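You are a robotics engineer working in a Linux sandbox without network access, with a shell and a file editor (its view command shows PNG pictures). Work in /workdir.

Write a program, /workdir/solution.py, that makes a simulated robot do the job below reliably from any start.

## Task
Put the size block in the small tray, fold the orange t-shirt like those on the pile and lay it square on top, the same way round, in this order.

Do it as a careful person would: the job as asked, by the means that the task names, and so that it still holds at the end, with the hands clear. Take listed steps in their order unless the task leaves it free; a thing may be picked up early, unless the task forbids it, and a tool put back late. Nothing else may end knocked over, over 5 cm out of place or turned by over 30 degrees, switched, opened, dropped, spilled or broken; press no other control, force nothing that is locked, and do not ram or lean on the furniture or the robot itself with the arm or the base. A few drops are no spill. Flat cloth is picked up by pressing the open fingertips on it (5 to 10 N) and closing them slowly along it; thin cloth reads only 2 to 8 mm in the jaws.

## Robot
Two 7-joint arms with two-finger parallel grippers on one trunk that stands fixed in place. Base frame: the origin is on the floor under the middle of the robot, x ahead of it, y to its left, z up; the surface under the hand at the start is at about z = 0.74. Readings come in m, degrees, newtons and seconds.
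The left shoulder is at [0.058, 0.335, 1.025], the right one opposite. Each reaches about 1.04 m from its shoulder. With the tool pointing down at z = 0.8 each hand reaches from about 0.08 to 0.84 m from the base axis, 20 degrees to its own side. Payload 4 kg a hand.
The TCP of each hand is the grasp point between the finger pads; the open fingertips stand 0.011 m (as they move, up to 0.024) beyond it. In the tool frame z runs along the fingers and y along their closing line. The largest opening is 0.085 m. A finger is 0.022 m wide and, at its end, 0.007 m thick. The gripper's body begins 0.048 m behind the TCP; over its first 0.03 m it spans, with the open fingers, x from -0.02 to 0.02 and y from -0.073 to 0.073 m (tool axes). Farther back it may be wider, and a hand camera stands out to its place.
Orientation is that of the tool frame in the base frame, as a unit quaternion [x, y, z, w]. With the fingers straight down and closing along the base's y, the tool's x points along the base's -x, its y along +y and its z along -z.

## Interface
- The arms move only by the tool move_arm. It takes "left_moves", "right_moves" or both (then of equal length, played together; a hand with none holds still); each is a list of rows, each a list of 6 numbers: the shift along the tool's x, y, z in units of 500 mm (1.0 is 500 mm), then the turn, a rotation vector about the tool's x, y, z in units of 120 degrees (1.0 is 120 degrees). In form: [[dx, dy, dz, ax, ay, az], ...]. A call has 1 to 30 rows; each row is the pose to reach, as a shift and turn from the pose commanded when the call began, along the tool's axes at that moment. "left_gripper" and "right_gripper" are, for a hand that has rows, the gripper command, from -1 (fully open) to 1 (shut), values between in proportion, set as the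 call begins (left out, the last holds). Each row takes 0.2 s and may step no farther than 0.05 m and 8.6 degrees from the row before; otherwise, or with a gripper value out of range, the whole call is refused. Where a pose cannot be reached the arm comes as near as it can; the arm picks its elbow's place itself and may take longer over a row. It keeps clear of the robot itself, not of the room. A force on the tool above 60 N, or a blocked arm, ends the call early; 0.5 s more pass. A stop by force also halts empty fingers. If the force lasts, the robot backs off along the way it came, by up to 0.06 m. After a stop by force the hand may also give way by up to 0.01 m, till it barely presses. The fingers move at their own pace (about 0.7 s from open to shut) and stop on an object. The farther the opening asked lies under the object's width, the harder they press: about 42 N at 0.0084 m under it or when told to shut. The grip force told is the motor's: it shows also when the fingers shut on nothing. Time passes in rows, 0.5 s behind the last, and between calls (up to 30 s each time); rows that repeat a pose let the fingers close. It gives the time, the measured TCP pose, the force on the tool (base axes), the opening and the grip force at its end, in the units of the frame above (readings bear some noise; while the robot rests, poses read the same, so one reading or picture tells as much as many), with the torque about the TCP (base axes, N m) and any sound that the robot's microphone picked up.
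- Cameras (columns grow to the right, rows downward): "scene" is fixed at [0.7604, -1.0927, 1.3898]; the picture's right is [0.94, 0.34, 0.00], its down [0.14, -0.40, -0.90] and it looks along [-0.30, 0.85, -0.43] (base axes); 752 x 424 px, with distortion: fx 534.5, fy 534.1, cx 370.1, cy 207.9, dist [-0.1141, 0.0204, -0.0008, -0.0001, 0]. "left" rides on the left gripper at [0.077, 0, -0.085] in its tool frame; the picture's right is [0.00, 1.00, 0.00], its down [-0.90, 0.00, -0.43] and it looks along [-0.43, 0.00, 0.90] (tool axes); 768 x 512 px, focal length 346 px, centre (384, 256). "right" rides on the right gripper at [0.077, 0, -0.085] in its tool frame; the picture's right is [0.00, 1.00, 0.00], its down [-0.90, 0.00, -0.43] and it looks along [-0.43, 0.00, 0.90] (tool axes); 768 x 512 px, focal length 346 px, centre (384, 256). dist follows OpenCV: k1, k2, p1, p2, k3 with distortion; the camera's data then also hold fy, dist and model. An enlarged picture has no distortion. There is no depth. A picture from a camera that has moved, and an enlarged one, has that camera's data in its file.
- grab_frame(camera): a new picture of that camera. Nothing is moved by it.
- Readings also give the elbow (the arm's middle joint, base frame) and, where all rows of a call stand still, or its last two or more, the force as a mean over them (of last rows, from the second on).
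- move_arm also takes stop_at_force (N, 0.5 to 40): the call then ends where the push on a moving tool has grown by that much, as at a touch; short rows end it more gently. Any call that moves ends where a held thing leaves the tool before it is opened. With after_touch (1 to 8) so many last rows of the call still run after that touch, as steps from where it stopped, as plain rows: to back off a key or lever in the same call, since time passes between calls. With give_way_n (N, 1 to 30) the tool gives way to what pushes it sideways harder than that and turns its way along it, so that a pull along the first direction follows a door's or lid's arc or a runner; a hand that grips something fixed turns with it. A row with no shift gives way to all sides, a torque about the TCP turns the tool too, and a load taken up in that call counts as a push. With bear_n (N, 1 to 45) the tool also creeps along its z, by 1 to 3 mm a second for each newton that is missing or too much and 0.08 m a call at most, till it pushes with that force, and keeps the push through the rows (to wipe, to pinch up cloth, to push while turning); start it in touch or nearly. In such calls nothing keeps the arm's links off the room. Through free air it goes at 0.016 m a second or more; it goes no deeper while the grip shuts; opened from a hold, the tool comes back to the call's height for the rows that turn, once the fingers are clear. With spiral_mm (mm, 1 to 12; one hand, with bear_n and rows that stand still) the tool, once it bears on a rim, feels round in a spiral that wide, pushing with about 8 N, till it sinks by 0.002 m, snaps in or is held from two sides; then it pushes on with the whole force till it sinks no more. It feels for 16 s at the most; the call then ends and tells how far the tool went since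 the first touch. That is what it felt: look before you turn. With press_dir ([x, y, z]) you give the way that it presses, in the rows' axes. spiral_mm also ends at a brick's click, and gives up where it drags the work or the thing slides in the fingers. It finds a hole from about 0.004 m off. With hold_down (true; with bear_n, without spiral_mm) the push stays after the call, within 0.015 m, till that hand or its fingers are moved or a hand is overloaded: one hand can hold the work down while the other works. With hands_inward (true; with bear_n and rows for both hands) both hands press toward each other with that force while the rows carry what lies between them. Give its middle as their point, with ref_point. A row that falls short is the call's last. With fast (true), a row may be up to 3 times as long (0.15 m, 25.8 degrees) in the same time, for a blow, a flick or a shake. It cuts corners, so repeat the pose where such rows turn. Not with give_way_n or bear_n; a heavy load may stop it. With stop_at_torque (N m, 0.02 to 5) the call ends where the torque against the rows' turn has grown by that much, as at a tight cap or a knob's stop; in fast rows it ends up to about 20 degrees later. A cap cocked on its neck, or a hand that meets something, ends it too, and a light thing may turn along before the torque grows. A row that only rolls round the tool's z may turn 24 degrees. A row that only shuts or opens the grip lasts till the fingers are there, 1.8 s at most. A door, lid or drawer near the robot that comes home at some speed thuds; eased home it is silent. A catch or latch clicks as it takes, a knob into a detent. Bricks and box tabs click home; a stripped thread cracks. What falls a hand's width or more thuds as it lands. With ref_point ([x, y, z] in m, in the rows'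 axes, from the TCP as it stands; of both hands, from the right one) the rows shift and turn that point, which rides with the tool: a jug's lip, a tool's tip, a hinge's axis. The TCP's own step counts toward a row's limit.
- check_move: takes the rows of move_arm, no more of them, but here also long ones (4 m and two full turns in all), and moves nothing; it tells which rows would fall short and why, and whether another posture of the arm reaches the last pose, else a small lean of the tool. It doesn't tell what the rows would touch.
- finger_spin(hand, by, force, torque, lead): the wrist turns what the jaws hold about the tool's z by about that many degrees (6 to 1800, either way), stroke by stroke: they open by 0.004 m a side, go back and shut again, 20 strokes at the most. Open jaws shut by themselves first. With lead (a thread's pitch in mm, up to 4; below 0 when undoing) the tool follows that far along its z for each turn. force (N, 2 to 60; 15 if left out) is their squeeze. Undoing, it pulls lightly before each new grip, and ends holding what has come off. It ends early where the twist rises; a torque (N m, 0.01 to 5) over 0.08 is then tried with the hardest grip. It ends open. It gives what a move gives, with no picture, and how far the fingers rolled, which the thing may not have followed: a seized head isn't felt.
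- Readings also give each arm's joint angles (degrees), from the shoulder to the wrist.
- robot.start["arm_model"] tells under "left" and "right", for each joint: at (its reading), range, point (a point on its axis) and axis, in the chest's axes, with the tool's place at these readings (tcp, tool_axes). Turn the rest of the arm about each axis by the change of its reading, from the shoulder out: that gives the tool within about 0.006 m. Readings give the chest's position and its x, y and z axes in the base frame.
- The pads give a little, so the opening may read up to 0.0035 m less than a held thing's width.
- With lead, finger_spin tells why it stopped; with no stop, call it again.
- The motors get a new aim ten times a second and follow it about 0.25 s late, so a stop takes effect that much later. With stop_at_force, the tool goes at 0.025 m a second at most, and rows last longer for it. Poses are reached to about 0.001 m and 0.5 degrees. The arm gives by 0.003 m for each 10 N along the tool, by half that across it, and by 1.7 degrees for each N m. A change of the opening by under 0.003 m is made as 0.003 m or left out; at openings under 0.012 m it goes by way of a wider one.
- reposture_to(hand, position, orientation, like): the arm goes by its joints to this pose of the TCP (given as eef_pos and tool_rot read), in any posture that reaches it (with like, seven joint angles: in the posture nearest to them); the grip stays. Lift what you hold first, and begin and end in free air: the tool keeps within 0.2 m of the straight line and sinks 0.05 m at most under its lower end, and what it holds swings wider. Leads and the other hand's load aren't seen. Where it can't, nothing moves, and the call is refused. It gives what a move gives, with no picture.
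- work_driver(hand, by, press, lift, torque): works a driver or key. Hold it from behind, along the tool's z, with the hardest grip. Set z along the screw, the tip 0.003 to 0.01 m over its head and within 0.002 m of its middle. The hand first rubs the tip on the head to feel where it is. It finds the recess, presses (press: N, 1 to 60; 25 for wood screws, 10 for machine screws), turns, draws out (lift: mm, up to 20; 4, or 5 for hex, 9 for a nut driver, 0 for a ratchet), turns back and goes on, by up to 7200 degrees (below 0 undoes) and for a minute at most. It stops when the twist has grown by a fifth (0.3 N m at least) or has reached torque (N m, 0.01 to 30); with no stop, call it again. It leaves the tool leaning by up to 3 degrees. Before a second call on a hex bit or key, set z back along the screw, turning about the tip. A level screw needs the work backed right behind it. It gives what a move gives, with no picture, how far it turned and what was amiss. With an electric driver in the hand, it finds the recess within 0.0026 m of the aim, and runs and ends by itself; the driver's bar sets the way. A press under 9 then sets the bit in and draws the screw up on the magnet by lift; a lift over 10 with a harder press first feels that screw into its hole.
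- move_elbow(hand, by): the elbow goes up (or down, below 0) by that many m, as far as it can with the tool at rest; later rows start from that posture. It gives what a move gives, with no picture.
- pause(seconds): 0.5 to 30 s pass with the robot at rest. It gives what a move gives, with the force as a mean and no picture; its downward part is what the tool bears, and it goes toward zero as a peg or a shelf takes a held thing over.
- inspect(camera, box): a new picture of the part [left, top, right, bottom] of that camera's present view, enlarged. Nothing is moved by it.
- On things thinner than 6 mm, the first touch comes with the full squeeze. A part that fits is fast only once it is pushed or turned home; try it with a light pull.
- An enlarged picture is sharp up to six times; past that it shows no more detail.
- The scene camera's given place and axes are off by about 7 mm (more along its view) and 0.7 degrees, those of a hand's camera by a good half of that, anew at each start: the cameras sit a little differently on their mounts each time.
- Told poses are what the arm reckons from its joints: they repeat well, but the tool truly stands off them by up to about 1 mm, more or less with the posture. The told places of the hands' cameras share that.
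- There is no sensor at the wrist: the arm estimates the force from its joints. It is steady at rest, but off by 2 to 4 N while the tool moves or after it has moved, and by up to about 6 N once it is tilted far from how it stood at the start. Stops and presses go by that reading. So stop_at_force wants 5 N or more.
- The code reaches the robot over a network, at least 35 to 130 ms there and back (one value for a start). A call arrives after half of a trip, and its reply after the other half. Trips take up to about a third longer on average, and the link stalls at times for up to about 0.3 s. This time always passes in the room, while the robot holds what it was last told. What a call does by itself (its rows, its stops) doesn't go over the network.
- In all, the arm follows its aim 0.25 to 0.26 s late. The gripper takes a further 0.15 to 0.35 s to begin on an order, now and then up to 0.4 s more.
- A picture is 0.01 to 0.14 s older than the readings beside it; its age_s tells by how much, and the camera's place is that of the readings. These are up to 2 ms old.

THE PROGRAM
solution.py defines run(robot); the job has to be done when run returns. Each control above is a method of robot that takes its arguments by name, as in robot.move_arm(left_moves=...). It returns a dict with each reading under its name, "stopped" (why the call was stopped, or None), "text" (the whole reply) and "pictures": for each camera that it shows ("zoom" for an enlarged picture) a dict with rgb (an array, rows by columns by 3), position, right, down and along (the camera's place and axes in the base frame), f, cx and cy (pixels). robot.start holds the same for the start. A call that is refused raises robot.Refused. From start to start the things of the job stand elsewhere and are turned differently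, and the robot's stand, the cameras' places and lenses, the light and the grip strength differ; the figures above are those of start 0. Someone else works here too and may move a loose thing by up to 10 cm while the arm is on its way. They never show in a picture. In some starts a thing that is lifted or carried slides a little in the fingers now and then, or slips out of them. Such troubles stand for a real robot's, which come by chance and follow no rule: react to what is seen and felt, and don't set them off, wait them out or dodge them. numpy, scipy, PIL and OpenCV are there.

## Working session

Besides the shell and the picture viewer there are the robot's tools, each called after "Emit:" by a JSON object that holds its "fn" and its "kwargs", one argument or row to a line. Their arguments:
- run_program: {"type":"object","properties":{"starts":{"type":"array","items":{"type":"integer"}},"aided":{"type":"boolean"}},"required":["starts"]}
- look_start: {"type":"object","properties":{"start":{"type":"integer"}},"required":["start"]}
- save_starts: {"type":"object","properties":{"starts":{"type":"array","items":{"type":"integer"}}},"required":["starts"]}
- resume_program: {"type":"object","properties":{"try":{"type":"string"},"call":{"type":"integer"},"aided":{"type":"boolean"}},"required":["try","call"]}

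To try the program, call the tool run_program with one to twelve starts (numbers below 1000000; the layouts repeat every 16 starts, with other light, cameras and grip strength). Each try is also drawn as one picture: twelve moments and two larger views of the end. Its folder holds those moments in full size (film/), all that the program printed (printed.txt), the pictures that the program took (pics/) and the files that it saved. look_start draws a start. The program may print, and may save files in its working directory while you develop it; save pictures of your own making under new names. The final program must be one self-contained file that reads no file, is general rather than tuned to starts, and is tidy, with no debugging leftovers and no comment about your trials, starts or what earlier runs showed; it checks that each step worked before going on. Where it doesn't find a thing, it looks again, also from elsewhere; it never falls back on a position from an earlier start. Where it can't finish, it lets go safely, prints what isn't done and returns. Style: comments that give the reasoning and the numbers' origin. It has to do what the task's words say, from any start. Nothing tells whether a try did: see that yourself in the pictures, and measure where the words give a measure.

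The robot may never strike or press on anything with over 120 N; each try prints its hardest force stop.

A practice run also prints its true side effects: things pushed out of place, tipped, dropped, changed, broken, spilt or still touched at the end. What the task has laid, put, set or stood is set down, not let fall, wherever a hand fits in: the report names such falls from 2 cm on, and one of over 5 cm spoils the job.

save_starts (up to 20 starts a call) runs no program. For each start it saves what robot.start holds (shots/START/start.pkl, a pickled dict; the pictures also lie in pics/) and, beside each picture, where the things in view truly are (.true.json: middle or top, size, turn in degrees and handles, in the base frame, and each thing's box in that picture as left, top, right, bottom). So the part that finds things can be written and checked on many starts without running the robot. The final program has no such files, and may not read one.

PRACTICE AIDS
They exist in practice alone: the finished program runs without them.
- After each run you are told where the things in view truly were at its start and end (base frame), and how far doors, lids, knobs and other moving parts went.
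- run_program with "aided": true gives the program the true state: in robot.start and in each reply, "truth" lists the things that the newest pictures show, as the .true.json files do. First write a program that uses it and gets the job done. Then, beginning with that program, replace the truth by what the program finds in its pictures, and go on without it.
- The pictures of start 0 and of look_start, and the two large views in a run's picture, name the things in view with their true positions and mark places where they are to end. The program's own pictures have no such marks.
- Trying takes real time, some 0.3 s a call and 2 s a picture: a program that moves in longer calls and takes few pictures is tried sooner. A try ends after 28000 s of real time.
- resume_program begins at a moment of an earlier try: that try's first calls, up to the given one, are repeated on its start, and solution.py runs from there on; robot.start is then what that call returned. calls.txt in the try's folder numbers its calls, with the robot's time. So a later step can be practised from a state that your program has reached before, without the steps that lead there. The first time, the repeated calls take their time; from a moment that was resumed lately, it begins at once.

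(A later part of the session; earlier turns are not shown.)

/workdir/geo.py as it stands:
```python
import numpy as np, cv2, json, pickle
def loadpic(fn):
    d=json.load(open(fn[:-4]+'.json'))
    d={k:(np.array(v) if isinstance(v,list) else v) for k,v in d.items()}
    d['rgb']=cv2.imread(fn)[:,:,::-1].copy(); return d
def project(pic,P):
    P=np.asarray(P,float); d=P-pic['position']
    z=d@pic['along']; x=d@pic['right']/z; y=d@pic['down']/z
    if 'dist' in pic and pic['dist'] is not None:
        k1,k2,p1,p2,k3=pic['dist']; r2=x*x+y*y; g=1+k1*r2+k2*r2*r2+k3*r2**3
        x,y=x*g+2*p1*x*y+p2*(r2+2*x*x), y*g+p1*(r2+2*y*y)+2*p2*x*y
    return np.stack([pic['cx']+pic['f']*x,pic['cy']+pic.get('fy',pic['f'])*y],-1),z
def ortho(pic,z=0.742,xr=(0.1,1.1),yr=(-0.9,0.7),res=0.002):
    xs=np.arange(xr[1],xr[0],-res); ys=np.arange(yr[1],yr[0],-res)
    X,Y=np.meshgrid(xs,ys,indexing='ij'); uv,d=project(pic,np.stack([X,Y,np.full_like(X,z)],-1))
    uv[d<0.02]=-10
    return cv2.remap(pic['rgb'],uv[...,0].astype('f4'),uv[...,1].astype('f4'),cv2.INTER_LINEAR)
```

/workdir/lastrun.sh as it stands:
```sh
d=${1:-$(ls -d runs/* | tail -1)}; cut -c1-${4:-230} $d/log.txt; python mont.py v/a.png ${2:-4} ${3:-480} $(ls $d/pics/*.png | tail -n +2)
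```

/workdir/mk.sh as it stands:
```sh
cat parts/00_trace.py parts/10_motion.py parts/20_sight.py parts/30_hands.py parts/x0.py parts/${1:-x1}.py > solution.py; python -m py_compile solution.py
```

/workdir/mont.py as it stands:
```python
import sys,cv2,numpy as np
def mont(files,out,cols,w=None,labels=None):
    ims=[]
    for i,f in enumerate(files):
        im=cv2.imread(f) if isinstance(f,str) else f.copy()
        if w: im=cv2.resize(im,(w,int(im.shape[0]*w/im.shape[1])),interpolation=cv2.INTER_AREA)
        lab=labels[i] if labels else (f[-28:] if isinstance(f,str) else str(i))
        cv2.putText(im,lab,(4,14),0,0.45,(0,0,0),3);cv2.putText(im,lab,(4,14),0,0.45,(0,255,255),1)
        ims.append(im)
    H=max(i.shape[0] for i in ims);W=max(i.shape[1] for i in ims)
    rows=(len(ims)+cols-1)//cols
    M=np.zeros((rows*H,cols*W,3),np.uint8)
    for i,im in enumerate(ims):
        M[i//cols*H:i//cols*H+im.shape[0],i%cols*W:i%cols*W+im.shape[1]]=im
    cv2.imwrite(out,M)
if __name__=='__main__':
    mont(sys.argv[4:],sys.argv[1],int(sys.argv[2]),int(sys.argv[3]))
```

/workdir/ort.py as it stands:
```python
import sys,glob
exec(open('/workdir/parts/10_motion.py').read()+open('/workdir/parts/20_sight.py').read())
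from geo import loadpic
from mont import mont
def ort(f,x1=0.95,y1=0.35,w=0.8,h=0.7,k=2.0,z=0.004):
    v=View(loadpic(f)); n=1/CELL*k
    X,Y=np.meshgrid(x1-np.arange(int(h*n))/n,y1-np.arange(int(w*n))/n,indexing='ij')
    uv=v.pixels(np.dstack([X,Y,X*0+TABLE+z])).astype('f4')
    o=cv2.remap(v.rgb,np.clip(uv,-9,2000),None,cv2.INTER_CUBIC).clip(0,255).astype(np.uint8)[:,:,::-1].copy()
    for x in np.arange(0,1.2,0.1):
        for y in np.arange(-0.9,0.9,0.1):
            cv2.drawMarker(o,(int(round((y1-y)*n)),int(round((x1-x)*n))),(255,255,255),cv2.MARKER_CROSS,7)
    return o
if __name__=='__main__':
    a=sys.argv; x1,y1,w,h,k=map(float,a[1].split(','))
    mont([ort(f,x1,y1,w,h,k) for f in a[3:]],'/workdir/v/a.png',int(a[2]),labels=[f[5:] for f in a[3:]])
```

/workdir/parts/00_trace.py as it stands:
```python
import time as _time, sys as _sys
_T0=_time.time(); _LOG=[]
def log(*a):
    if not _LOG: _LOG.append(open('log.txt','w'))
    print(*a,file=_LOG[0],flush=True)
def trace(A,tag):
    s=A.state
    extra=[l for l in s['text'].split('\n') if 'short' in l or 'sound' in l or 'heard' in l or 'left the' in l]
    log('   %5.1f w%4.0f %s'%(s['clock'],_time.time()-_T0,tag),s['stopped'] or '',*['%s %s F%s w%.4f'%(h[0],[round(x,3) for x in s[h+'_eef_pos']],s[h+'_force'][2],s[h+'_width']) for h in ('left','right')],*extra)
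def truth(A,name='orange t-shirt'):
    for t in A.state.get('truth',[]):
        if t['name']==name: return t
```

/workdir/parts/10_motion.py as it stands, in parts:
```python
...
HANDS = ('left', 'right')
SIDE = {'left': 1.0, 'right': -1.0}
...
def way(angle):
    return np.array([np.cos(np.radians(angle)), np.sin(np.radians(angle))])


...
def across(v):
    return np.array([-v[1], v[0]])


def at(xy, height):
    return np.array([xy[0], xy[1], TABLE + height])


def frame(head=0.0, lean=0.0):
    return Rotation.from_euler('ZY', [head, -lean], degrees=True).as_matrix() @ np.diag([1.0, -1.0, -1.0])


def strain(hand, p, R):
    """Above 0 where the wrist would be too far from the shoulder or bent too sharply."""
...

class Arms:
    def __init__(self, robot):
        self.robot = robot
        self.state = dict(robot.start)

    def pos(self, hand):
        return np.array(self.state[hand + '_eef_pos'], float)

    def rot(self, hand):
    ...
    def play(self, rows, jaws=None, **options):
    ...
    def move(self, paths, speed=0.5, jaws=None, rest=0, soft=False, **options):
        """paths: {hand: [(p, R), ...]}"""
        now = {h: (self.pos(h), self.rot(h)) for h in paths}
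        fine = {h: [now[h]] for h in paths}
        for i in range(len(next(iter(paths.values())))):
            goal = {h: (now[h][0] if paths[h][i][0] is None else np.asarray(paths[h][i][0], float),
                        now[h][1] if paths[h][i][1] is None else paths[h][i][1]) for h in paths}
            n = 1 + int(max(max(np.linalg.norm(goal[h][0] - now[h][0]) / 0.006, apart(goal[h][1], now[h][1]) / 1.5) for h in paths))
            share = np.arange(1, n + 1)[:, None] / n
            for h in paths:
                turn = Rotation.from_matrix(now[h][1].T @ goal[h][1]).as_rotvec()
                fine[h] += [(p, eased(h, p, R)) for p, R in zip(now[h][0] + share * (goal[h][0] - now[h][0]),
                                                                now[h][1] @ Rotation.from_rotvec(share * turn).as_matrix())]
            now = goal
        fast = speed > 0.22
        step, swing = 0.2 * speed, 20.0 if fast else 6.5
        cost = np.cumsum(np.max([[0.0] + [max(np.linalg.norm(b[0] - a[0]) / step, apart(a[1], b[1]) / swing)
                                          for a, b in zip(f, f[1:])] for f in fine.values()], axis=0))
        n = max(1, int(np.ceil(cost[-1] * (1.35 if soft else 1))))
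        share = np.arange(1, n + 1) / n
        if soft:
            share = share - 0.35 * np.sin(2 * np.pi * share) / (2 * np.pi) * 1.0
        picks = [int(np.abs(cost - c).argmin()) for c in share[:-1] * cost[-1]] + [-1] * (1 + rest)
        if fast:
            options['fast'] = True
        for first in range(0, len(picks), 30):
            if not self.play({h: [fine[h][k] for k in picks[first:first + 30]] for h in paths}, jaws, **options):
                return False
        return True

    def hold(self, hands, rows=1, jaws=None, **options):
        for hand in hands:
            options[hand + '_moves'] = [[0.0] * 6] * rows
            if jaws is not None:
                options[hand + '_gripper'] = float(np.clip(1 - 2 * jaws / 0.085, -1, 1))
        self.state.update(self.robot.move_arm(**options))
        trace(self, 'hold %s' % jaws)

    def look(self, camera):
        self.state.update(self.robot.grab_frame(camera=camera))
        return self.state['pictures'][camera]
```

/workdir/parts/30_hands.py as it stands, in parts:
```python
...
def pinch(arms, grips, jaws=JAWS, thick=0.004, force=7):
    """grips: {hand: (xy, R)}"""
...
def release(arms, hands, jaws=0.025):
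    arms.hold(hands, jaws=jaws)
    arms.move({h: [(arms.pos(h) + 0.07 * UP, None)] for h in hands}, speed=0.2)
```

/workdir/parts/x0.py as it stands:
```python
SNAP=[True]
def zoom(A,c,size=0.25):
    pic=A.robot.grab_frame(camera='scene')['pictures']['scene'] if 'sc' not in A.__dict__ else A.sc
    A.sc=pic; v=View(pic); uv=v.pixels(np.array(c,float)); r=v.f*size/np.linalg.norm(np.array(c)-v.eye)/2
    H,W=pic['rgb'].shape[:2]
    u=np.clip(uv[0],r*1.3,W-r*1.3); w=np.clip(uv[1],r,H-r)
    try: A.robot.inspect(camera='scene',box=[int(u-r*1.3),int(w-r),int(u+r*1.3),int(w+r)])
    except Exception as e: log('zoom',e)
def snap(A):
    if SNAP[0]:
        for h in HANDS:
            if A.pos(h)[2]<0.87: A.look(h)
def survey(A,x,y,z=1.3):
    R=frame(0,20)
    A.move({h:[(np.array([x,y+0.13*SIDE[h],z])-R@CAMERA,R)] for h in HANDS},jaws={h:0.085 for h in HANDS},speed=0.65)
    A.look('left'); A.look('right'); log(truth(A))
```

View /workdir/v/a.png

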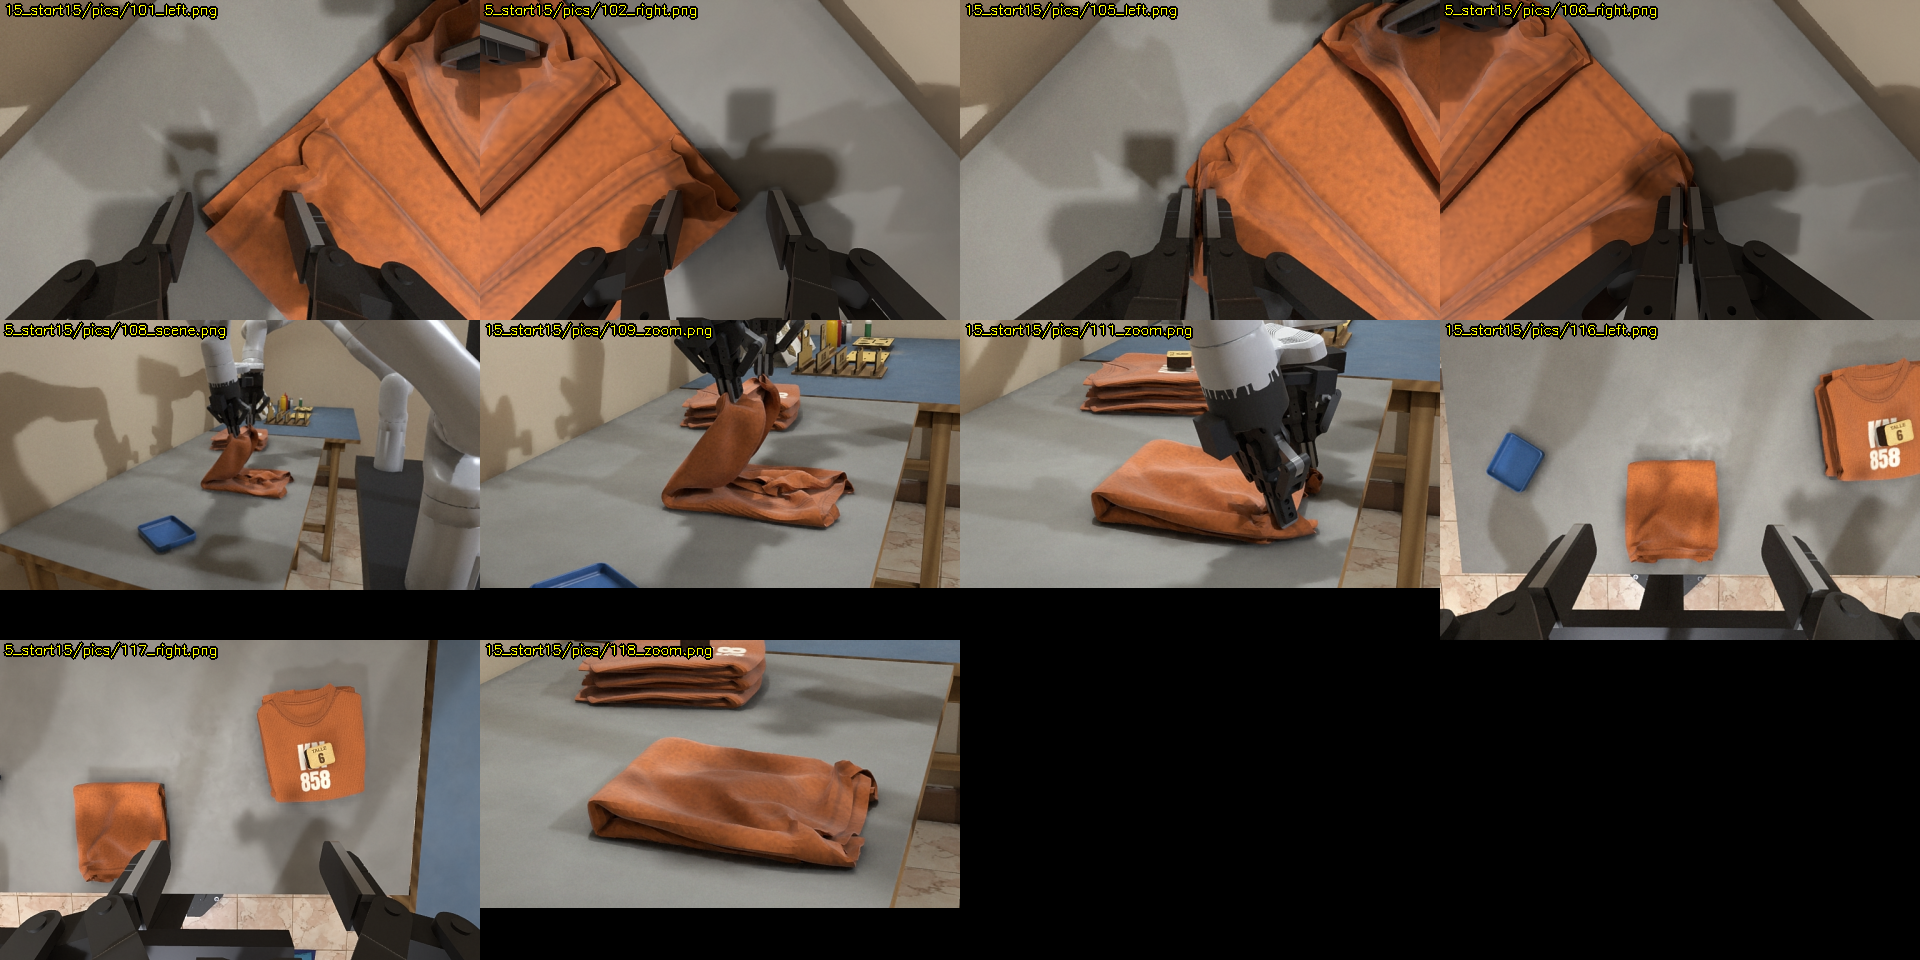

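```bash
cd /workdir; python - <<'E'
from ort import *
a=[ort('runs/015_start15/pics/116_left.png',0.63,0.12,0.35,0.34,3.2,0.02),ort('runs/015_start15/pics/117_right.png',0.63,0.12,0.35,0.34,3.2,0.02),ort('runs/015_start15/pics/117_right.png',0.82,-0.3,0.35,0.34,3.2,0.062)]
mont(a,'v/a.png',3)
E
```

```text
(no output)
```

View /workdir/v/a.png

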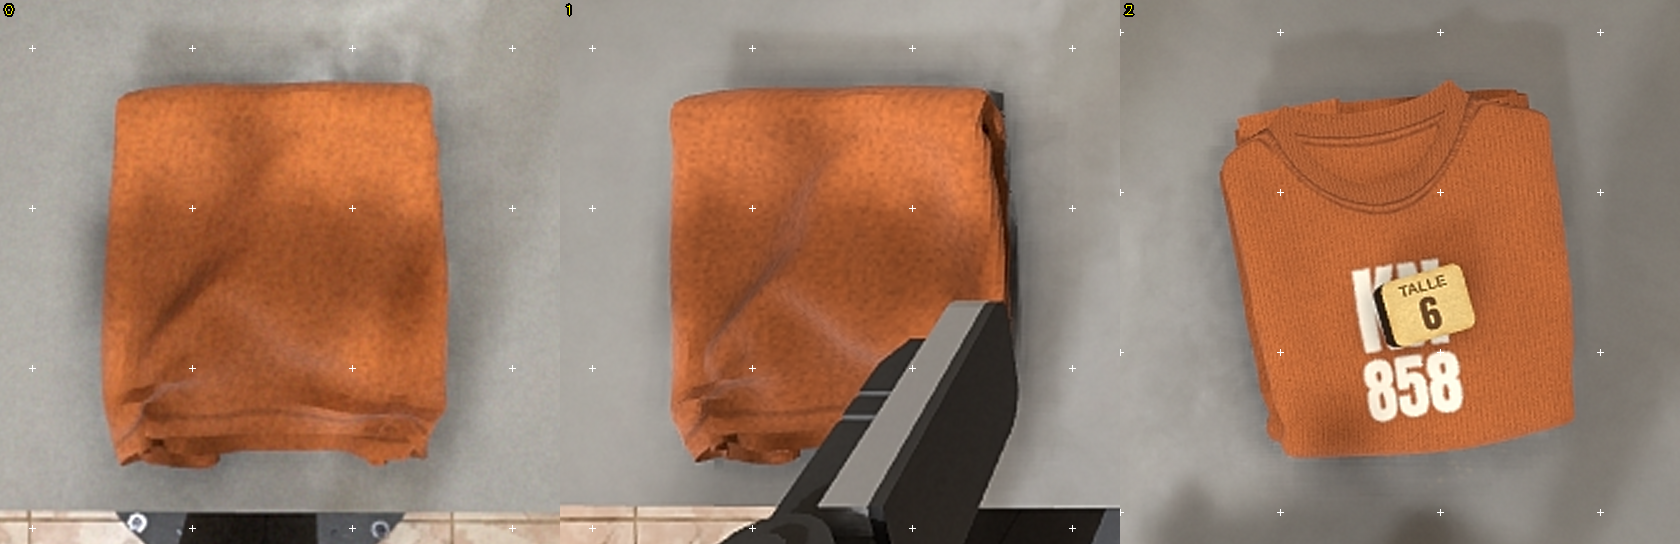

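```bash
cd /workdir; cat > parts/x1.py <<'E'
def run(robot):
    A=Arms(robot)
    b=np.array([0.629,-0.484])-0.008*way(16); R=frame(16,35)
    A.move({'left':[((0.4,0.45,1.1),frame(0,10))],'right':[(at(b,0.2),R)]},jaws={'right':0.075})
    A.move({'right':[(at(b,0.087),R)]},speed=0.2); A.look('right')
    A.hold(['right'],jaws=0.04); A.look('right')
    t=np.array([0.568,0.302])-0.008*way(58); R=frame(58,35)
    A.move({'right':[(at(b,0.17),None),(at(t,0.17),R),(at(t,0.04),R)]},speed=0.3); A.look('right')
    A.move({'right':[(at(t,0.02),R)]},speed=0.02,stop_at_force=5)
    A.hold(['right'],jaws=0.062); A.look('right')
    A.move({'right':[(at(t,0.15),R),((0.5,-0.15,0.95),frame(90,20))]},speed=0.4)
    pts={'left':np.array([0.574-0.012,0.046-0.022]),'right':np.array([0.576-0.012,-0.148+0.022])}
    SNAP[0]=True
    pinch(A,{h:(pts[h],frame(-90*SIDE[h],20)) for h in HANDS},thick=0.02,jaws=0.055)
    SNAP[0]=False
    c=np.array([0.654,-0.477]); e=way(8); n=across(e); half=0.075
    def both(d,z,lean=20): return {h:(at(c+d*e+SIDE[h]*half*n,z),frame(8-90*SIDE[h],lean)) for h in HANDS}
    def path(*ps): return {h:[p[h] for p in ps] for h in HANDS}
    A.move({h:[(at(pts[h]+[-0.04,0],0.12),None),(at(pts[h]+[-0.13,0],0.24),None),(at(pts[h]+[-0.13,0],0.345),None)] for h in HANDS},speed=0.2); zoom(A,at((0.47,-0.055),0.15),0.45)
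    A.move(path(both(0.135,0.345)),speed=0.2,soft=True); zoom(A,at(c,0.18),0.45)
    A.move(path(both(0.125,0.305),both(0.07,0.26),both(0.0,0.19)),speed=0.15); zoom(A,at(c,0.12),0.35)
    A.move(path(both(-0.09,0.105),both(-0.108,0.093)),speed=0.15); zoom(A,at(c,0.1),0.35)
    release(A,HANDS,0.04)
    survey(A,0.6,-0.33,1.25)
    zoom(A,at(c,0.06),0.25)
E
sh mk.sh
```

```text
(no output)
```

Emit:
{"fn": "resume_program", "kwargs": {
  "try": "015_start15",
  "call": 90,
  "aided": true
}}

```text
start 15: the program crashed; ended at 171 s after 24 calls; force stops 0; side effects: tee is still touched; picture: runs/016_start15/film.png
truly, at the start (base frame, m): size block middle [0.629, -0.484, 0.811], turned -74.0 degrees; tee dish top [0.568, 0.302, 0.744], turned -32.0 degrees; orange t-shirt middle [0.584, -0.053, 0.773], its own corners (two of the hem, then the upper outer ends) [[0.544, -0.085, 0.775], [0.543, -0.06, 0.741], [0.606, -0.018, 0.741], [0.563, -0.171, 0.751]], the middle of its top edge [0.64, -0.082, 0.742], 18% lying open; small tray middle [0.568, 0.302, 0.748], turned -32.0 degrees; folded orange t-shirt middle [0.654, -0.477, 0.792], turned -82.0 degrees; folded orange t-shirt middle [0.66, -0.477, 0.771], turned -81.0 degrees; folded orange t-shirt middle [0.665, -0.471, 0.75], turned -83.0 degrees
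truly, at the end (base frame, m): size block middle [0.569, 0.302, 0.753], turned -32.0 degrees; tee dish top [0.568, 0.302, 0.744], turned -32.0 degrees; orange t-shirt middle [0.808, -0.464, 0.987], its own corners (two of the hem, then the upper outer ends) [[0.825, -0.418, 0.872], [0.811, -0.536, 0.852], [0.78, -0.438, 0.95], [0.821, -0.507, 0.969]], the middle of its top edge [0.843, -0.437, 0.882], 9% lying open; folded orange t-shirt middle [0.654, -0.477, 0.792], turned -82.0 degrees; folded orange t-shirt middle [0.66, -0.477, 0.771], turned -81.0 degrees; folded orange t-shirt middle [0.665, -0.471, 0.75], turned -83.0 degrees
Traceback (most recent call last):
  File "solution.py", line 303, in run
    A.move(path(both(0.125,0.305),both(0.07,0.26),both(0.0,0.19)),speed=0.15); zoom(A,at(c,0.12),0.35)
    ~~~~~~^^^^^^^^^^^^^^^^^^^^^^^^^^^^^^^^^^^^^^^^^^^^^^^^^^^^^^^^^^^^^^^^^^^
  File "solution.py", line 143, in move
    if not self.play({h: [fine[h][k] for k in picks[first:first + 30]] for h in paths}, jaws, **options):
           ~~~~~~~~~^^^^^^^^^^^^^^^^^^^^^^^^^^^^^^^^^^^^^^^^^^^^^^^^^^^^^^^^^^^^^^^^^^^^^^^^^^^^^^^^^^^^
  File "solution.py", line 113, in play
    self.state.update(self.robot.move_arm(**options))
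                      ~~~~~~~~~~~~~~~~~~~^^^^^^^^^^^
Refused: row 1 steps farther than a row can; nothing moved
```

```bash
cd /workdir; sh lastrun.sh "" 4 480 330
```

```text
   141.6 w 124 move 6 rows  l [0.4, 0.449, 1.102] F0.8 w0.0851 r [0.619, -0.487, 0.94] F-0.7 w0.0752
   142.8 w 126 move 3 rows  l [0.4, 0.449, 1.102] F1.0 w0.0851 r [0.622, -0.486, 0.828] F-0.9 w0.0752
   144.1 w 129 hold 0.04  l [0.4, 0.449, 1.102] F0.9 w0.0851 r [0.622, -0.486, 0.828] F-0.3 w0.0502
   148.3 w 136 move 17 rows  l [0.401, 0.449, 1.103] F1.2 w0.0851 r [0.565, 0.296, 0.783] F-0.2 w0.0502
   150.4 w 140 move 6 rows stopped in row 6 (right hand): the force on the tool changed by as much as was asked; the commanded pose now lies on the row's line, as far along as the tool got l [0.401, 0.449, 1.103] F1.2 w0.0851 r [0.565, 0.296, 0.769] F0.8 w0.0502
   151.6 w 142 hold 0.062  l [0.401, 0.449, 1.103] F1.1 w0.0851 r [0.565, 0.296, 0.769] F0.7 w0.0619
   154.0 w 145 move 8 rows  l [0.401, 0.449, 1.103] F0.9 w0.0851 r [0.5, -0.15, 0.952] F1.7 w0.0619
   156.9 w 154 move 6 rows  l [0.563, 0.025, 0.788] F0.8 w0.0551 r [0.562, -0.125, 0.786] F1.2 w0.0551
   158.4 w 166 hold None  l [0.562, 0.025, 0.776] F1.5 w0.0551 r [0.562, -0.125, 0.775] F0.7 w0.0551
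   161.5 w 208 hold 0.0  l [0.563, 0.025, 0.773] F7.1 w0.0072 r [0.563, -0.125, 0.773] F8.4 w0.0076
   164.8 w 245 move 9 rows  l [0.431, 0.024, 1.081] F0.3 w0.0072 r [0.433, -0.126, 1.081] F0.0 w0.0076
   170.4 w 298 move 22 rows  l [0.778, -0.384, 1.083] F0.9 w0.0068 r [0.796, -0.533, 1.085] F0.8 w0.0076
```

View /workdir/v/a.png

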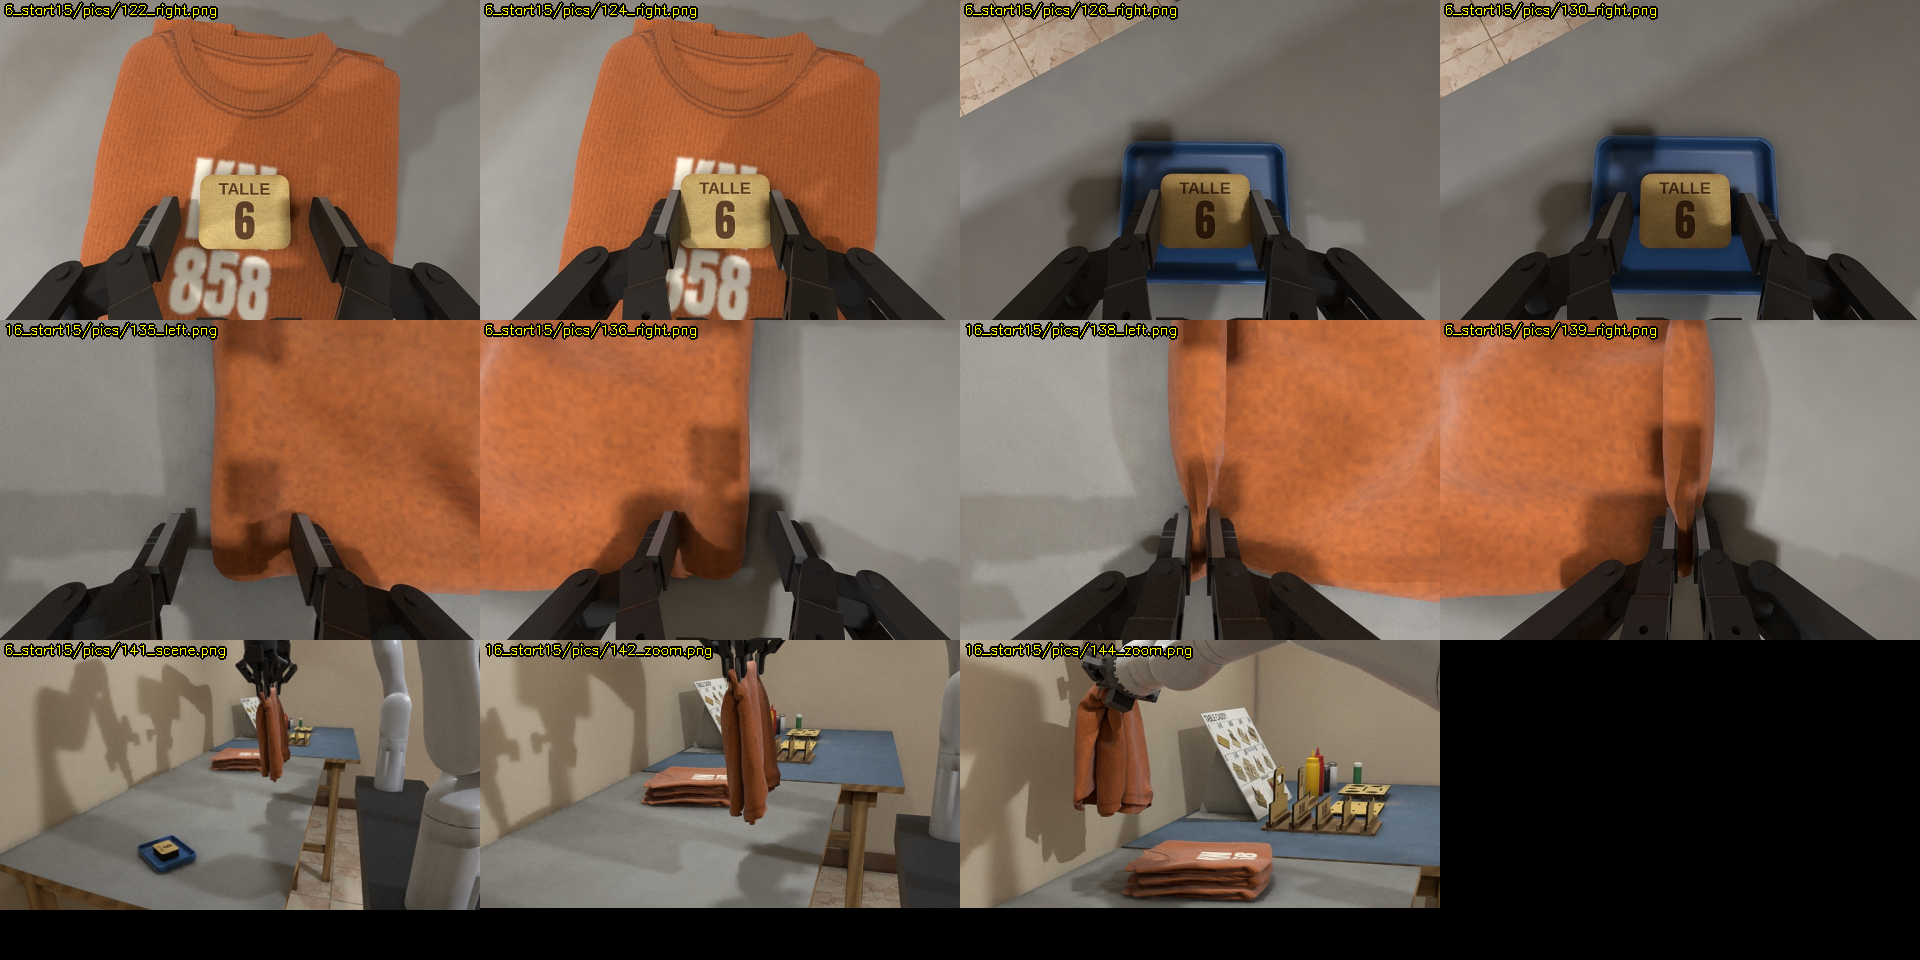

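```bash
cd /workdir; python - <<'E'
s=open('parts/10_motion.py').read()
a=s.index("        n = max(1, int(np.ceil(cost[-1]"); b=s.index("        return True\n\n    def hold")
s=s[:a]+'''        n = max(1, int(np.ceil(cost[-1] * (1.5 if soft else 1))))
        share = np.arange(1, n + 1) / n
        if soft:
            share = share - 0.5 * np.sin(2 * np.pi * share) / (2 * np.pi)
        picks = np.interp(np.r_[share, np.ones(rest)] * cost[-1], cost + 1e-9 * np.arange(len(cost)), np.arange(len(cost)))
        rows = {h: [between(f[int(k)], f[min(int(k) + 1, len(f) - 1)], k % 1) for k in picks] for h, f in fine.items()}
        if fast:
            options['fast'] = True
        for first in range(0, len(picks), 30):
            if not self.play({h: rows[h][first:first + 30] for h in paths}, jaws, **options):
                return False
'''+s[b:]
s=s.replace("class Arms:",'''def between(a, b, share):
    turn = Rotation.from_matrix(a[1].T @ b[1]).as_rotvec()
    return a[0] + share * (b[0] - a[0]), a[1] @ Rotation.from_rotvec(share * turn).as_matrix()


def rolled(R, axis, angle):
    return Rotation.from_rotvec(np.radians(angle) * np.r_[axis, 0.0]).as_matrix() @ R


class Arms:''')
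open('parts/10_motion.py','w').write(s)
E
cat > parts/x1.py <<'E'
def run(robot):
    A=Arms(robot)
    pts={'left':np.array([0.574-0.012,0.046-0.024]),'right':np.array([0.576-0.012,-0.148+0.022])}
    LEAN={'left':45,'right':10}
    SNAP[0]=False
    pinch(A,{h:(pts[h],frame(-90*SIDE[h],LEAN[h])) for h in HANDS},thick=0.012,jaws=0.055)
    c=np.array([0.654,-0.477]); e=way(8); n=across(e); half=0.075
    def both(d,z):
        P={h:at(c+d*e+SIDE[h]*half*n,z) for h in HANDS}
        for roll in range(0,80,3):
            R={h:rolled(frame(8-90*SIDE[h],LEAN[h]),-n,roll) for h in HANDS}
            if all(strain(h,P[h],R[h])<=0 for h in HANDS): break
        log(d,z,roll)
        return {h:(P[h],R[h]) for h in HANDS}
    def path(*ps): return {h:[p[h] for p in ps] for h in HANDS}
    A.move({h:[(at(pts[h]+[-0.04,0],0.12),None),(at(pts[h]+[-0.13,0],0.24),None),(at(pts[h]+[-0.13,0],0.345),None)] for h in HANDS},speed=0.2); zoom(A,at((0.47,-0.055),0.15),0.45)
    A.move(path(both(0.12,0.345)),speed=0.2,soft=True); zoom(A,at(c,0.18),0.45)
    A.move(path(both(0.11,0.305),both(0.06,0.26),both(0.0,0.195)),speed=0.15); zoom(A,at(c,0.12),0.35)
    A.move(path(both(-0.09,0.105),both(-0.108,0.093)),speed=0.15); zoom(A,at(c,0.1),0.35)
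    release(A,HANDS,0.04)
    survey(A,0.6,-0.33,1.25)
    zoom(A,at(c,0.06),0.25)
E
sh mk.sh; sed -n 99,106p runs/016_start15/calls.txt
```

```text
99 151.6 s move_arm
100 151.7 s grab_frame
101 154.0 s move_arm
102 156.9 s move_arm
103 158.4 s move_arm
104 158.5 s grab_frame
105 158.6 s grab_frame
106 161.5 s move_arm
```

Emit:
{"fn": "resume_program", "kwargs": {
  "try": "016_start15",
  "call": 101,
  "aided": true
}}

```text
start 15: the program ran to its end; ended at 183 s after 18 calls; force stops 0; side effects: none; picture: runs/017_start15/film.png
truly, at the start (base frame, m): size block middle [0.629, -0.484, 0.811], turned -74.0 degrees; tee dish top [0.568, 0.302, 0.744], turned -32.0 degrees; orange t-shirt middle [0.584, -0.053, 0.773], its own corners (two of the hem, then the upper outer ends) [[0.544, -0.085, 0.775], [0.543, -0.06, 0.741], [0.606, -0.018, 0.741], [0.563, -0.171, 0.751]], the middle of its top edge [0.64, -0.082, 0.742], 18% lying open; small tray middle [0.568, 0.302, 0.748], turned -32.0 degrees; folded orange t-shirt middle [0.654, -0.477, 0.792], turned -82.0 degrees; folded orange t-shirt middle [0.66, -0.477, 0.771], turned -81.0 degrees; folded orange t-shirt middle [0.665, -0.471, 0.75], turned -83.0 degrees
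truly, at the end (base frame, m): size block middle [0.569, 0.302, 0.753], turned -32.0 degrees; tee dish top [0.568, 0.302, 0.744], turned -32.0 degrees; orange t-shirt middle [0.627, -0.484, 0.817], its own corners (two of the hem, then the upper outer ends) [[0.733, -0.371, 0.817], [0.726, -0.538, 0.811], [0.661, -0.47, 0.807], [0.664, -0.522, 0.827]], the middle of its top edge [0.737, -0.472, 0.804], 27% lying open; folded orange t-shirt middle [0.648, -0.477, 0.792], turned -81.0 degrees; folded orange t-shirt middle [0.655, -0.478, 0.771], turned -80.0 degrees; folded orange t-shirt middle [0.66, -0.471, 0.75], turned -83.0 degrees
```

```bash
cd /workdir; d=$(ls -d runs/* | tail -1); cut -c1-330 $d/log.txt;  python mont.py v/a.png 4 480 $(ls $d/pics/*.png | tail -8)
```

```text
   156.9 w  31 move 6 rows  l [0.562, 0.022, 0.78] F1.4 w0.0551 r [0.561, -0.126, 0.778] F0.6 w0.0551
   158.5 w  47 hold None  l [0.562, 0.019, 0.771] F2.4 w0.0551 r [0.562, -0.129, 0.769] F2.6 w0.0551
   160.6 w  75 hold 0.0  l [0.563, 0.018, 0.77] F6.7 w0.0072 r [0.563, -0.129, 0.772] F7.8 w0.0080
   163.0 w 103 move 9 rows  l [0.432, 0.02, 1.082] F0.0 w0.0072 r [0.432, -0.126, 1.08] F-0.1 w0.0076
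0.12 0.345 78
   169.0 w 165 move 22 rows  l [0.762, -0.385, 1.085] F1.0 w0.0068 r [0.785, -0.533, 1.086] F-0.5 w0.0076
0.11 0.305 78
0.06 0.26 54
0.0 0.195 33
   172.3 w 202 move 9 rows  l [0.645, -0.403, 0.933] F0.8 w0.0068 r [0.665, -0.551, 0.935] F0.1 w0.0076
-0.09 0.105 3
-0.108 0.093 0
   174.2 w 229 move 6 rows  l [0.538, -0.418, 0.839] F4.8 w0.0068 r [0.558, -0.566, 0.838] F7.1 w0.0080
   177.9 w 274 hold 0.04  l [0.538, -0.418, 0.842] F0.6 w0.0399 r [0.558, -0.567, 0.84] F0.6 w0.0395
   178.9 w 284 move 2 rows  l [0.535, -0.418, 0.901] F-0.3 w0.0399 r [0.557, -0.567, 0.904] F0.1 w0.0395
   182.4 w 289 move 5 rows  l [0.557, -0.198, 1.145] F1.2 w0.0851 r [0.558, -0.46, 1.142] F-0.6 w0.0851
{'name': 'orange t-shirt', 'centre': [0.627, -0.484, 0.817], 'corners': [[0.514, -0.404, 0.82], [0.538, -0.585, 0.817], [0.743, -0.572, 0.824], [0.728, -0.361, 0.815]], 'top_z': 0.844, 'own_corners': [[0.733, -0.371, 0.817], [0.726, -0.538, 0.811], [0.661, -0.47, 0.807], [0.664, -0.522, 0.827]], 'lies_open': 0.27, 'neck': [0.737
```

View /workdir/v/a.png

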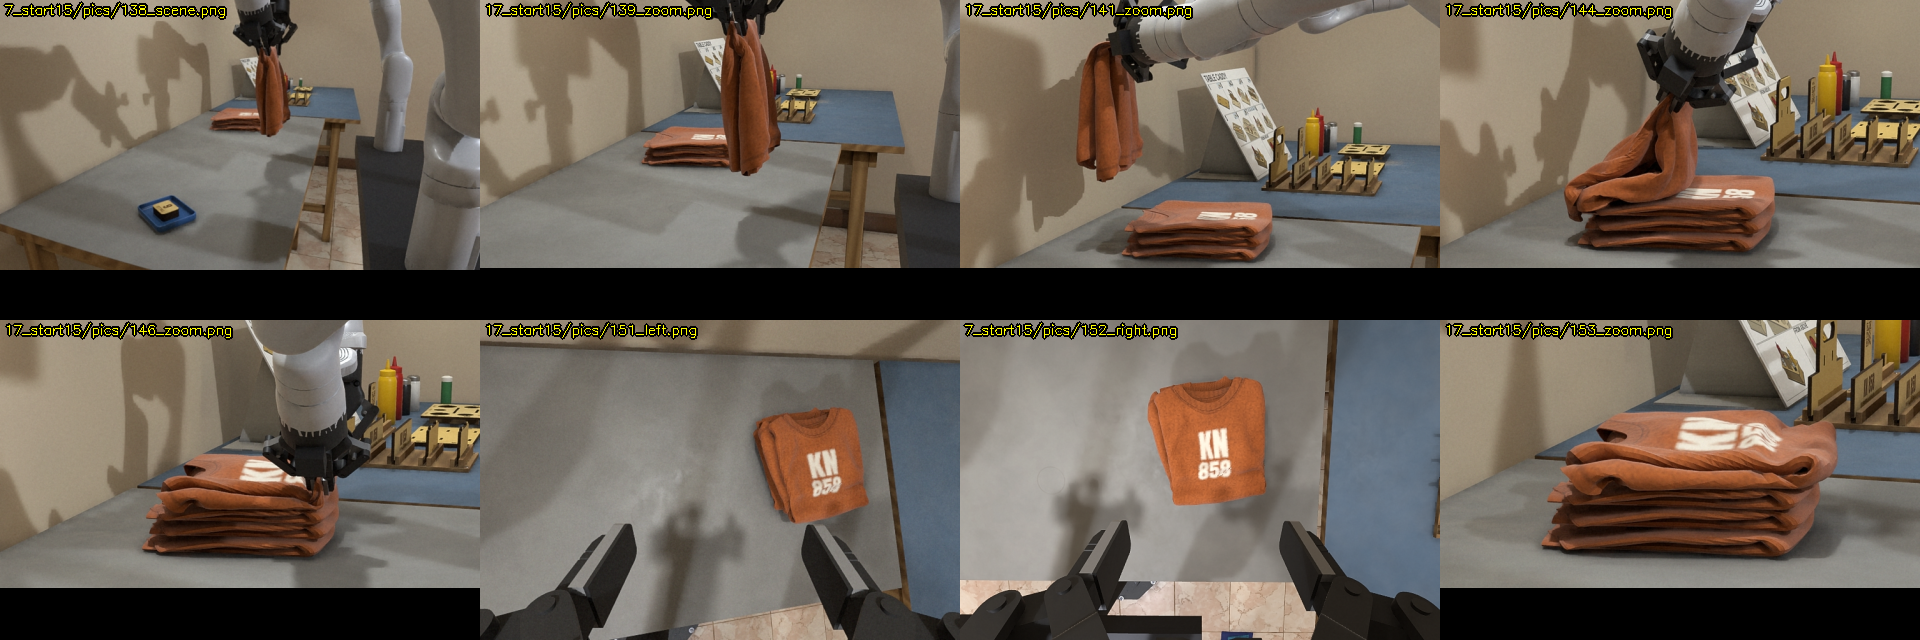

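```bash
cd /workdir; python - <<'E'
from ort import *
a=[ort('runs/017_start15/pics/151_left.png',0.82,-0.3,0.35,0.34,3.2,0.085),ort('runs/017_start15/pics/152_right.png',0.82,-0.3,0.35,0.34,3.2,0.085),ort('runs/015_start15/pics/117_right.png',0.82,-0.3,0.35,0.34,3.2,0.062)]
mont(a,'v/a.png',3)
E
```

```text
(no output)
```

View /workdir/v/a.png

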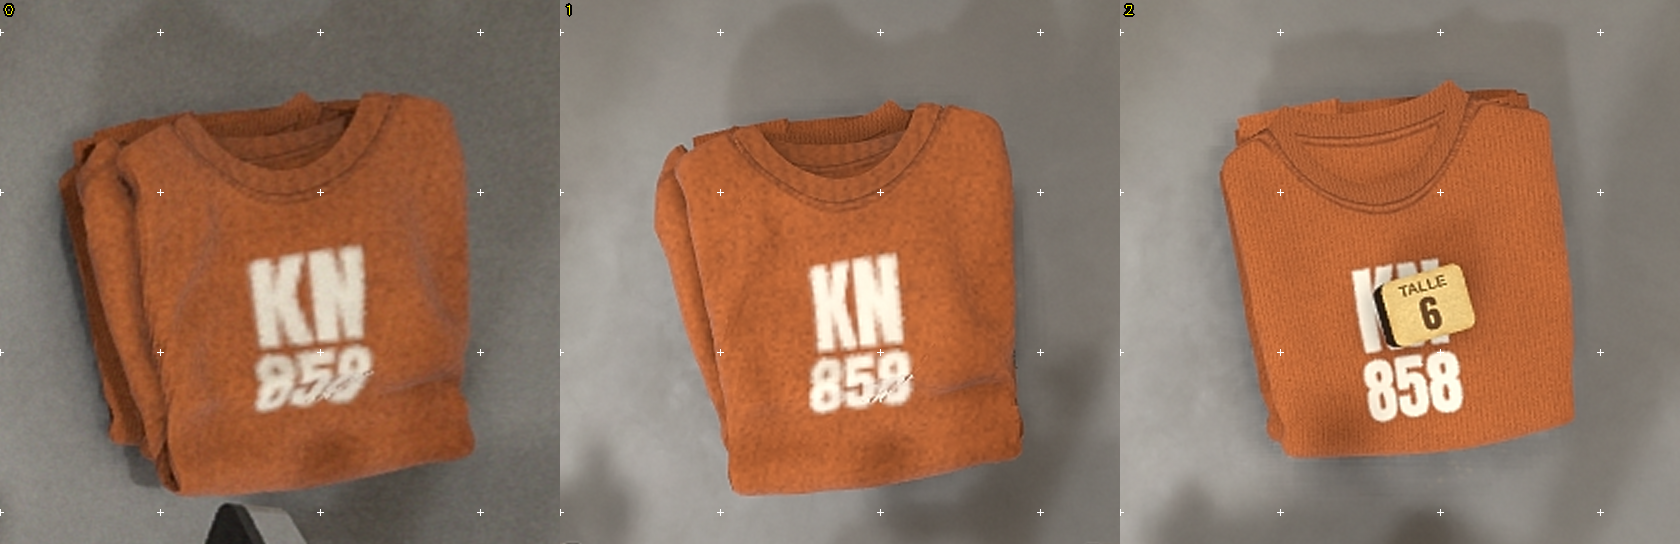

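```bash
cd /workdir; cat > parts/x1.py <<'E'
def run(robot):
    A=Arms(robot)
    pts={'left':np.array([0.343+0.016,0.05-0.026]),'right':np.array([0.343+0.016,-0.152+0.024])}
    LEAN={'left':45,'right':10}
    SNAP[0]=True
    pinch(A,{h:(pts[h],frame(-90*SIDE[h],LEAN[h])) for h in HANDS},thick=0.010,jaws=0.06)
    SNAP[0]=False
    c=np.array([0.654,-0.477]); e=way(8); n=across(e); half=0.076
    def both(d,z):
        P={h:at(c+d*e+SIDE[h]*half*n,z) for h in HANDS}
        for roll in range(0,80,3):
            R={h:rolled(frame(8-90*SIDE[h],LEAN[h]),-n,roll) for h in HANDS}
            if all(strain(h,P[h],R[h])<=0.005 for h in HANDS): break
        log(d,z,roll)
        return {h:(P[h],R[h]) for h in HANDS}
    def path(*ps): return {h:[p[h] for p in ps] for h in HANDS}
    A.move({h:[(at(pts[h]+[0.04,0],0.12),None),(at(pts[h]+[0.13,0],0.24),None),(at(pts[h]+[0.13,0],0.345),None)] for h in HANDS},speed=0.2)
    A.move(path(both(-0.125,0.345)),speed=0.2,soft=True); zoom(A,at(c,0.18),0.45)
    A.move(path(both(-0.12,0.305),both(-0.07,0.26),both(0.0,0.195)),speed=0.15); zoom(A,at(c,0.12),0.35)
    A.move(path(both(0.08,0.115),both(0.098,0.10)),speed=0.15); zoom(A,at(c,0.1),0.35)
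    release(A,HANDS,0.04)
    survey(A,0.6,-0.33,1.25)
    zoom(A,at(c,0.06),0.25)
E
sh mk.sh
```

```text
(no output)
```

Emit:
{"fn": "resume_program", "kwargs": {
  "try": "016_start15",
  "call": 101,
  "aided": true
}}

```text
start 15: the program ran to its end; ended at 187 s after 21 calls; force stops 0; side effects: none; picture: runs/018_start15/film.png
truly, at the start (base frame, m): size block middle [0.629, -0.484, 0.811], turned -74.0 degrees; tee dish top [0.568, 0.302, 0.744], turned -32.0 degrees; orange t-shirt middle [0.584, -0.053, 0.773], its own corners (two of the hem, then the upper outer ends) [[0.544, -0.085, 0.775], [0.543, -0.06, 0.741], [0.606, -0.018, 0.741], [0.563, -0.171, 0.751]], the middle of its top edge [0.64, -0.082, 0.742], 18% lying open; small tray middle [0.568, 0.302, 0.748], turned -32.0 degrees; folded orange t-shirt middle [0.654, -0.477, 0.792], turned -82.0 degrees; folded orange t-shirt middle [0.66, -0.477, 0.771], turned -81.0 degrees; folded orange t-shirt middle [0.665, -0.471, 0.75], turned -83.0 degrees
truly, at the end (base frame, m): size block middle [0.569, 0.302, 0.753], turned -32.0 degrees; tee dish top [0.568, 0.302, 0.744], turned -32.0 degrees; orange t-shirt middle [0.6, -0.428, 0.786], its own corners (two of the hem, then the upper outer ends) [[0.79, -0.299, 0.742], [0.816, -0.512, 0.773], [0.499, -0.378, 0.792], [0.509, -0.456, 0.77]], the middle of its top edge [0.448, -0.379, 0.742], 42% lying open; folded orange t-shirt middle [0.654, -0.477, 0.792], turned -82.0 degrees; folded orange t-shirt middle [0.66, -0.477, 0.771], turned -81.0 degrees; folded orange t-shirt middle [0.665, -0.471, 0.75], turned -83.0 degrees
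```

```bash
cd /workdir; d=$(ls -d runs/* | tail -1); cut -c1-330 $d/log.txt;  python mont.py v/a.png 4 480 $(ls $d/pics/*.png | tail -11)
```

```text
   158.1 w   8 move 6 rows  l [0.36, 0.025, 0.777] F1.0 w0.0604 r [0.357, -0.129, 0.777] F0.5 w0.0593
   159.7 w  21 hold None  l [0.36, 0.021, 0.768] F2.6 w0.0604 r [0.357, -0.132, 0.769] F1.9 w0.0593
   165.5 w  88 hold 0.0  l [0.359, 0.021, 0.77] F7.4 w0.0034 r [0.359, -0.131, 0.771] F7.0 w0.0065
   168.8 w 121 move 9 rows  l [0.49, 0.025, 1.081] F0.9 w0.0034 r [0.489, -0.13, 1.081] F-0.8 w0.0061
-0.125 0.345 18
   173.6 w 156 move 17 rows  l [0.517, -0.42, 1.086] F0.7 w0.0030 r [0.542, -0.569, 1.084] F-0.6 w0.0061
-0.12 0.305 12
-0.07 0.26 18
0.0 0.195 30
   175.8 w 180 move 7 rows  l [0.644, -0.401, 0.936] F1.5 w0.0030 r [0.665, -0.552, 0.936] F-0.6 w0.0061
0.08 0.115 51
0.098 0.1 63
   178.6 w 208 move 6 rows  l [0.739, -0.389, 0.839] F1.4 w0.0030 r [0.762, -0.54, 0.841] F0.7 w0.0061
   180.1 w 222 hold 0.04  l [0.741, -0.387, 0.846] F7.5 w0.0391 r [0.762, -0.539, 0.842] F2.6 w0.0399
   181.8 w 235 move 2 rows  l [0.739, -0.389, 0.907] F2.2 w0.0403 r [0.762, -0.54, 0.909] F-0.2 w0.0399
   186.5 w 241 move 6 rows  l [0.557, -0.201, 1.144] F0.5 w0.0847 r [0.557, -0.462, 1.144] F1.2 w0.0847
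{'name': 'orange t-shirt', 'centre': [0.6, -0.428, 0.786], 'corners': [[0.411, -0.48, 0.748], [0.8, -0.553, 0.755], [0.79, -0.299, 0.742], [0.479, -0.298, 0.741]], 'top_z': 0.843, 'own_corners': [[0.79, -0.299, 0.742], [0.816, -0.512, 0.773], [0.499, -0.378, 0.792], [0.509, -0.456, 0.77]], 'lies_open': 0.42, 'neck': [0.448, -0.3
```

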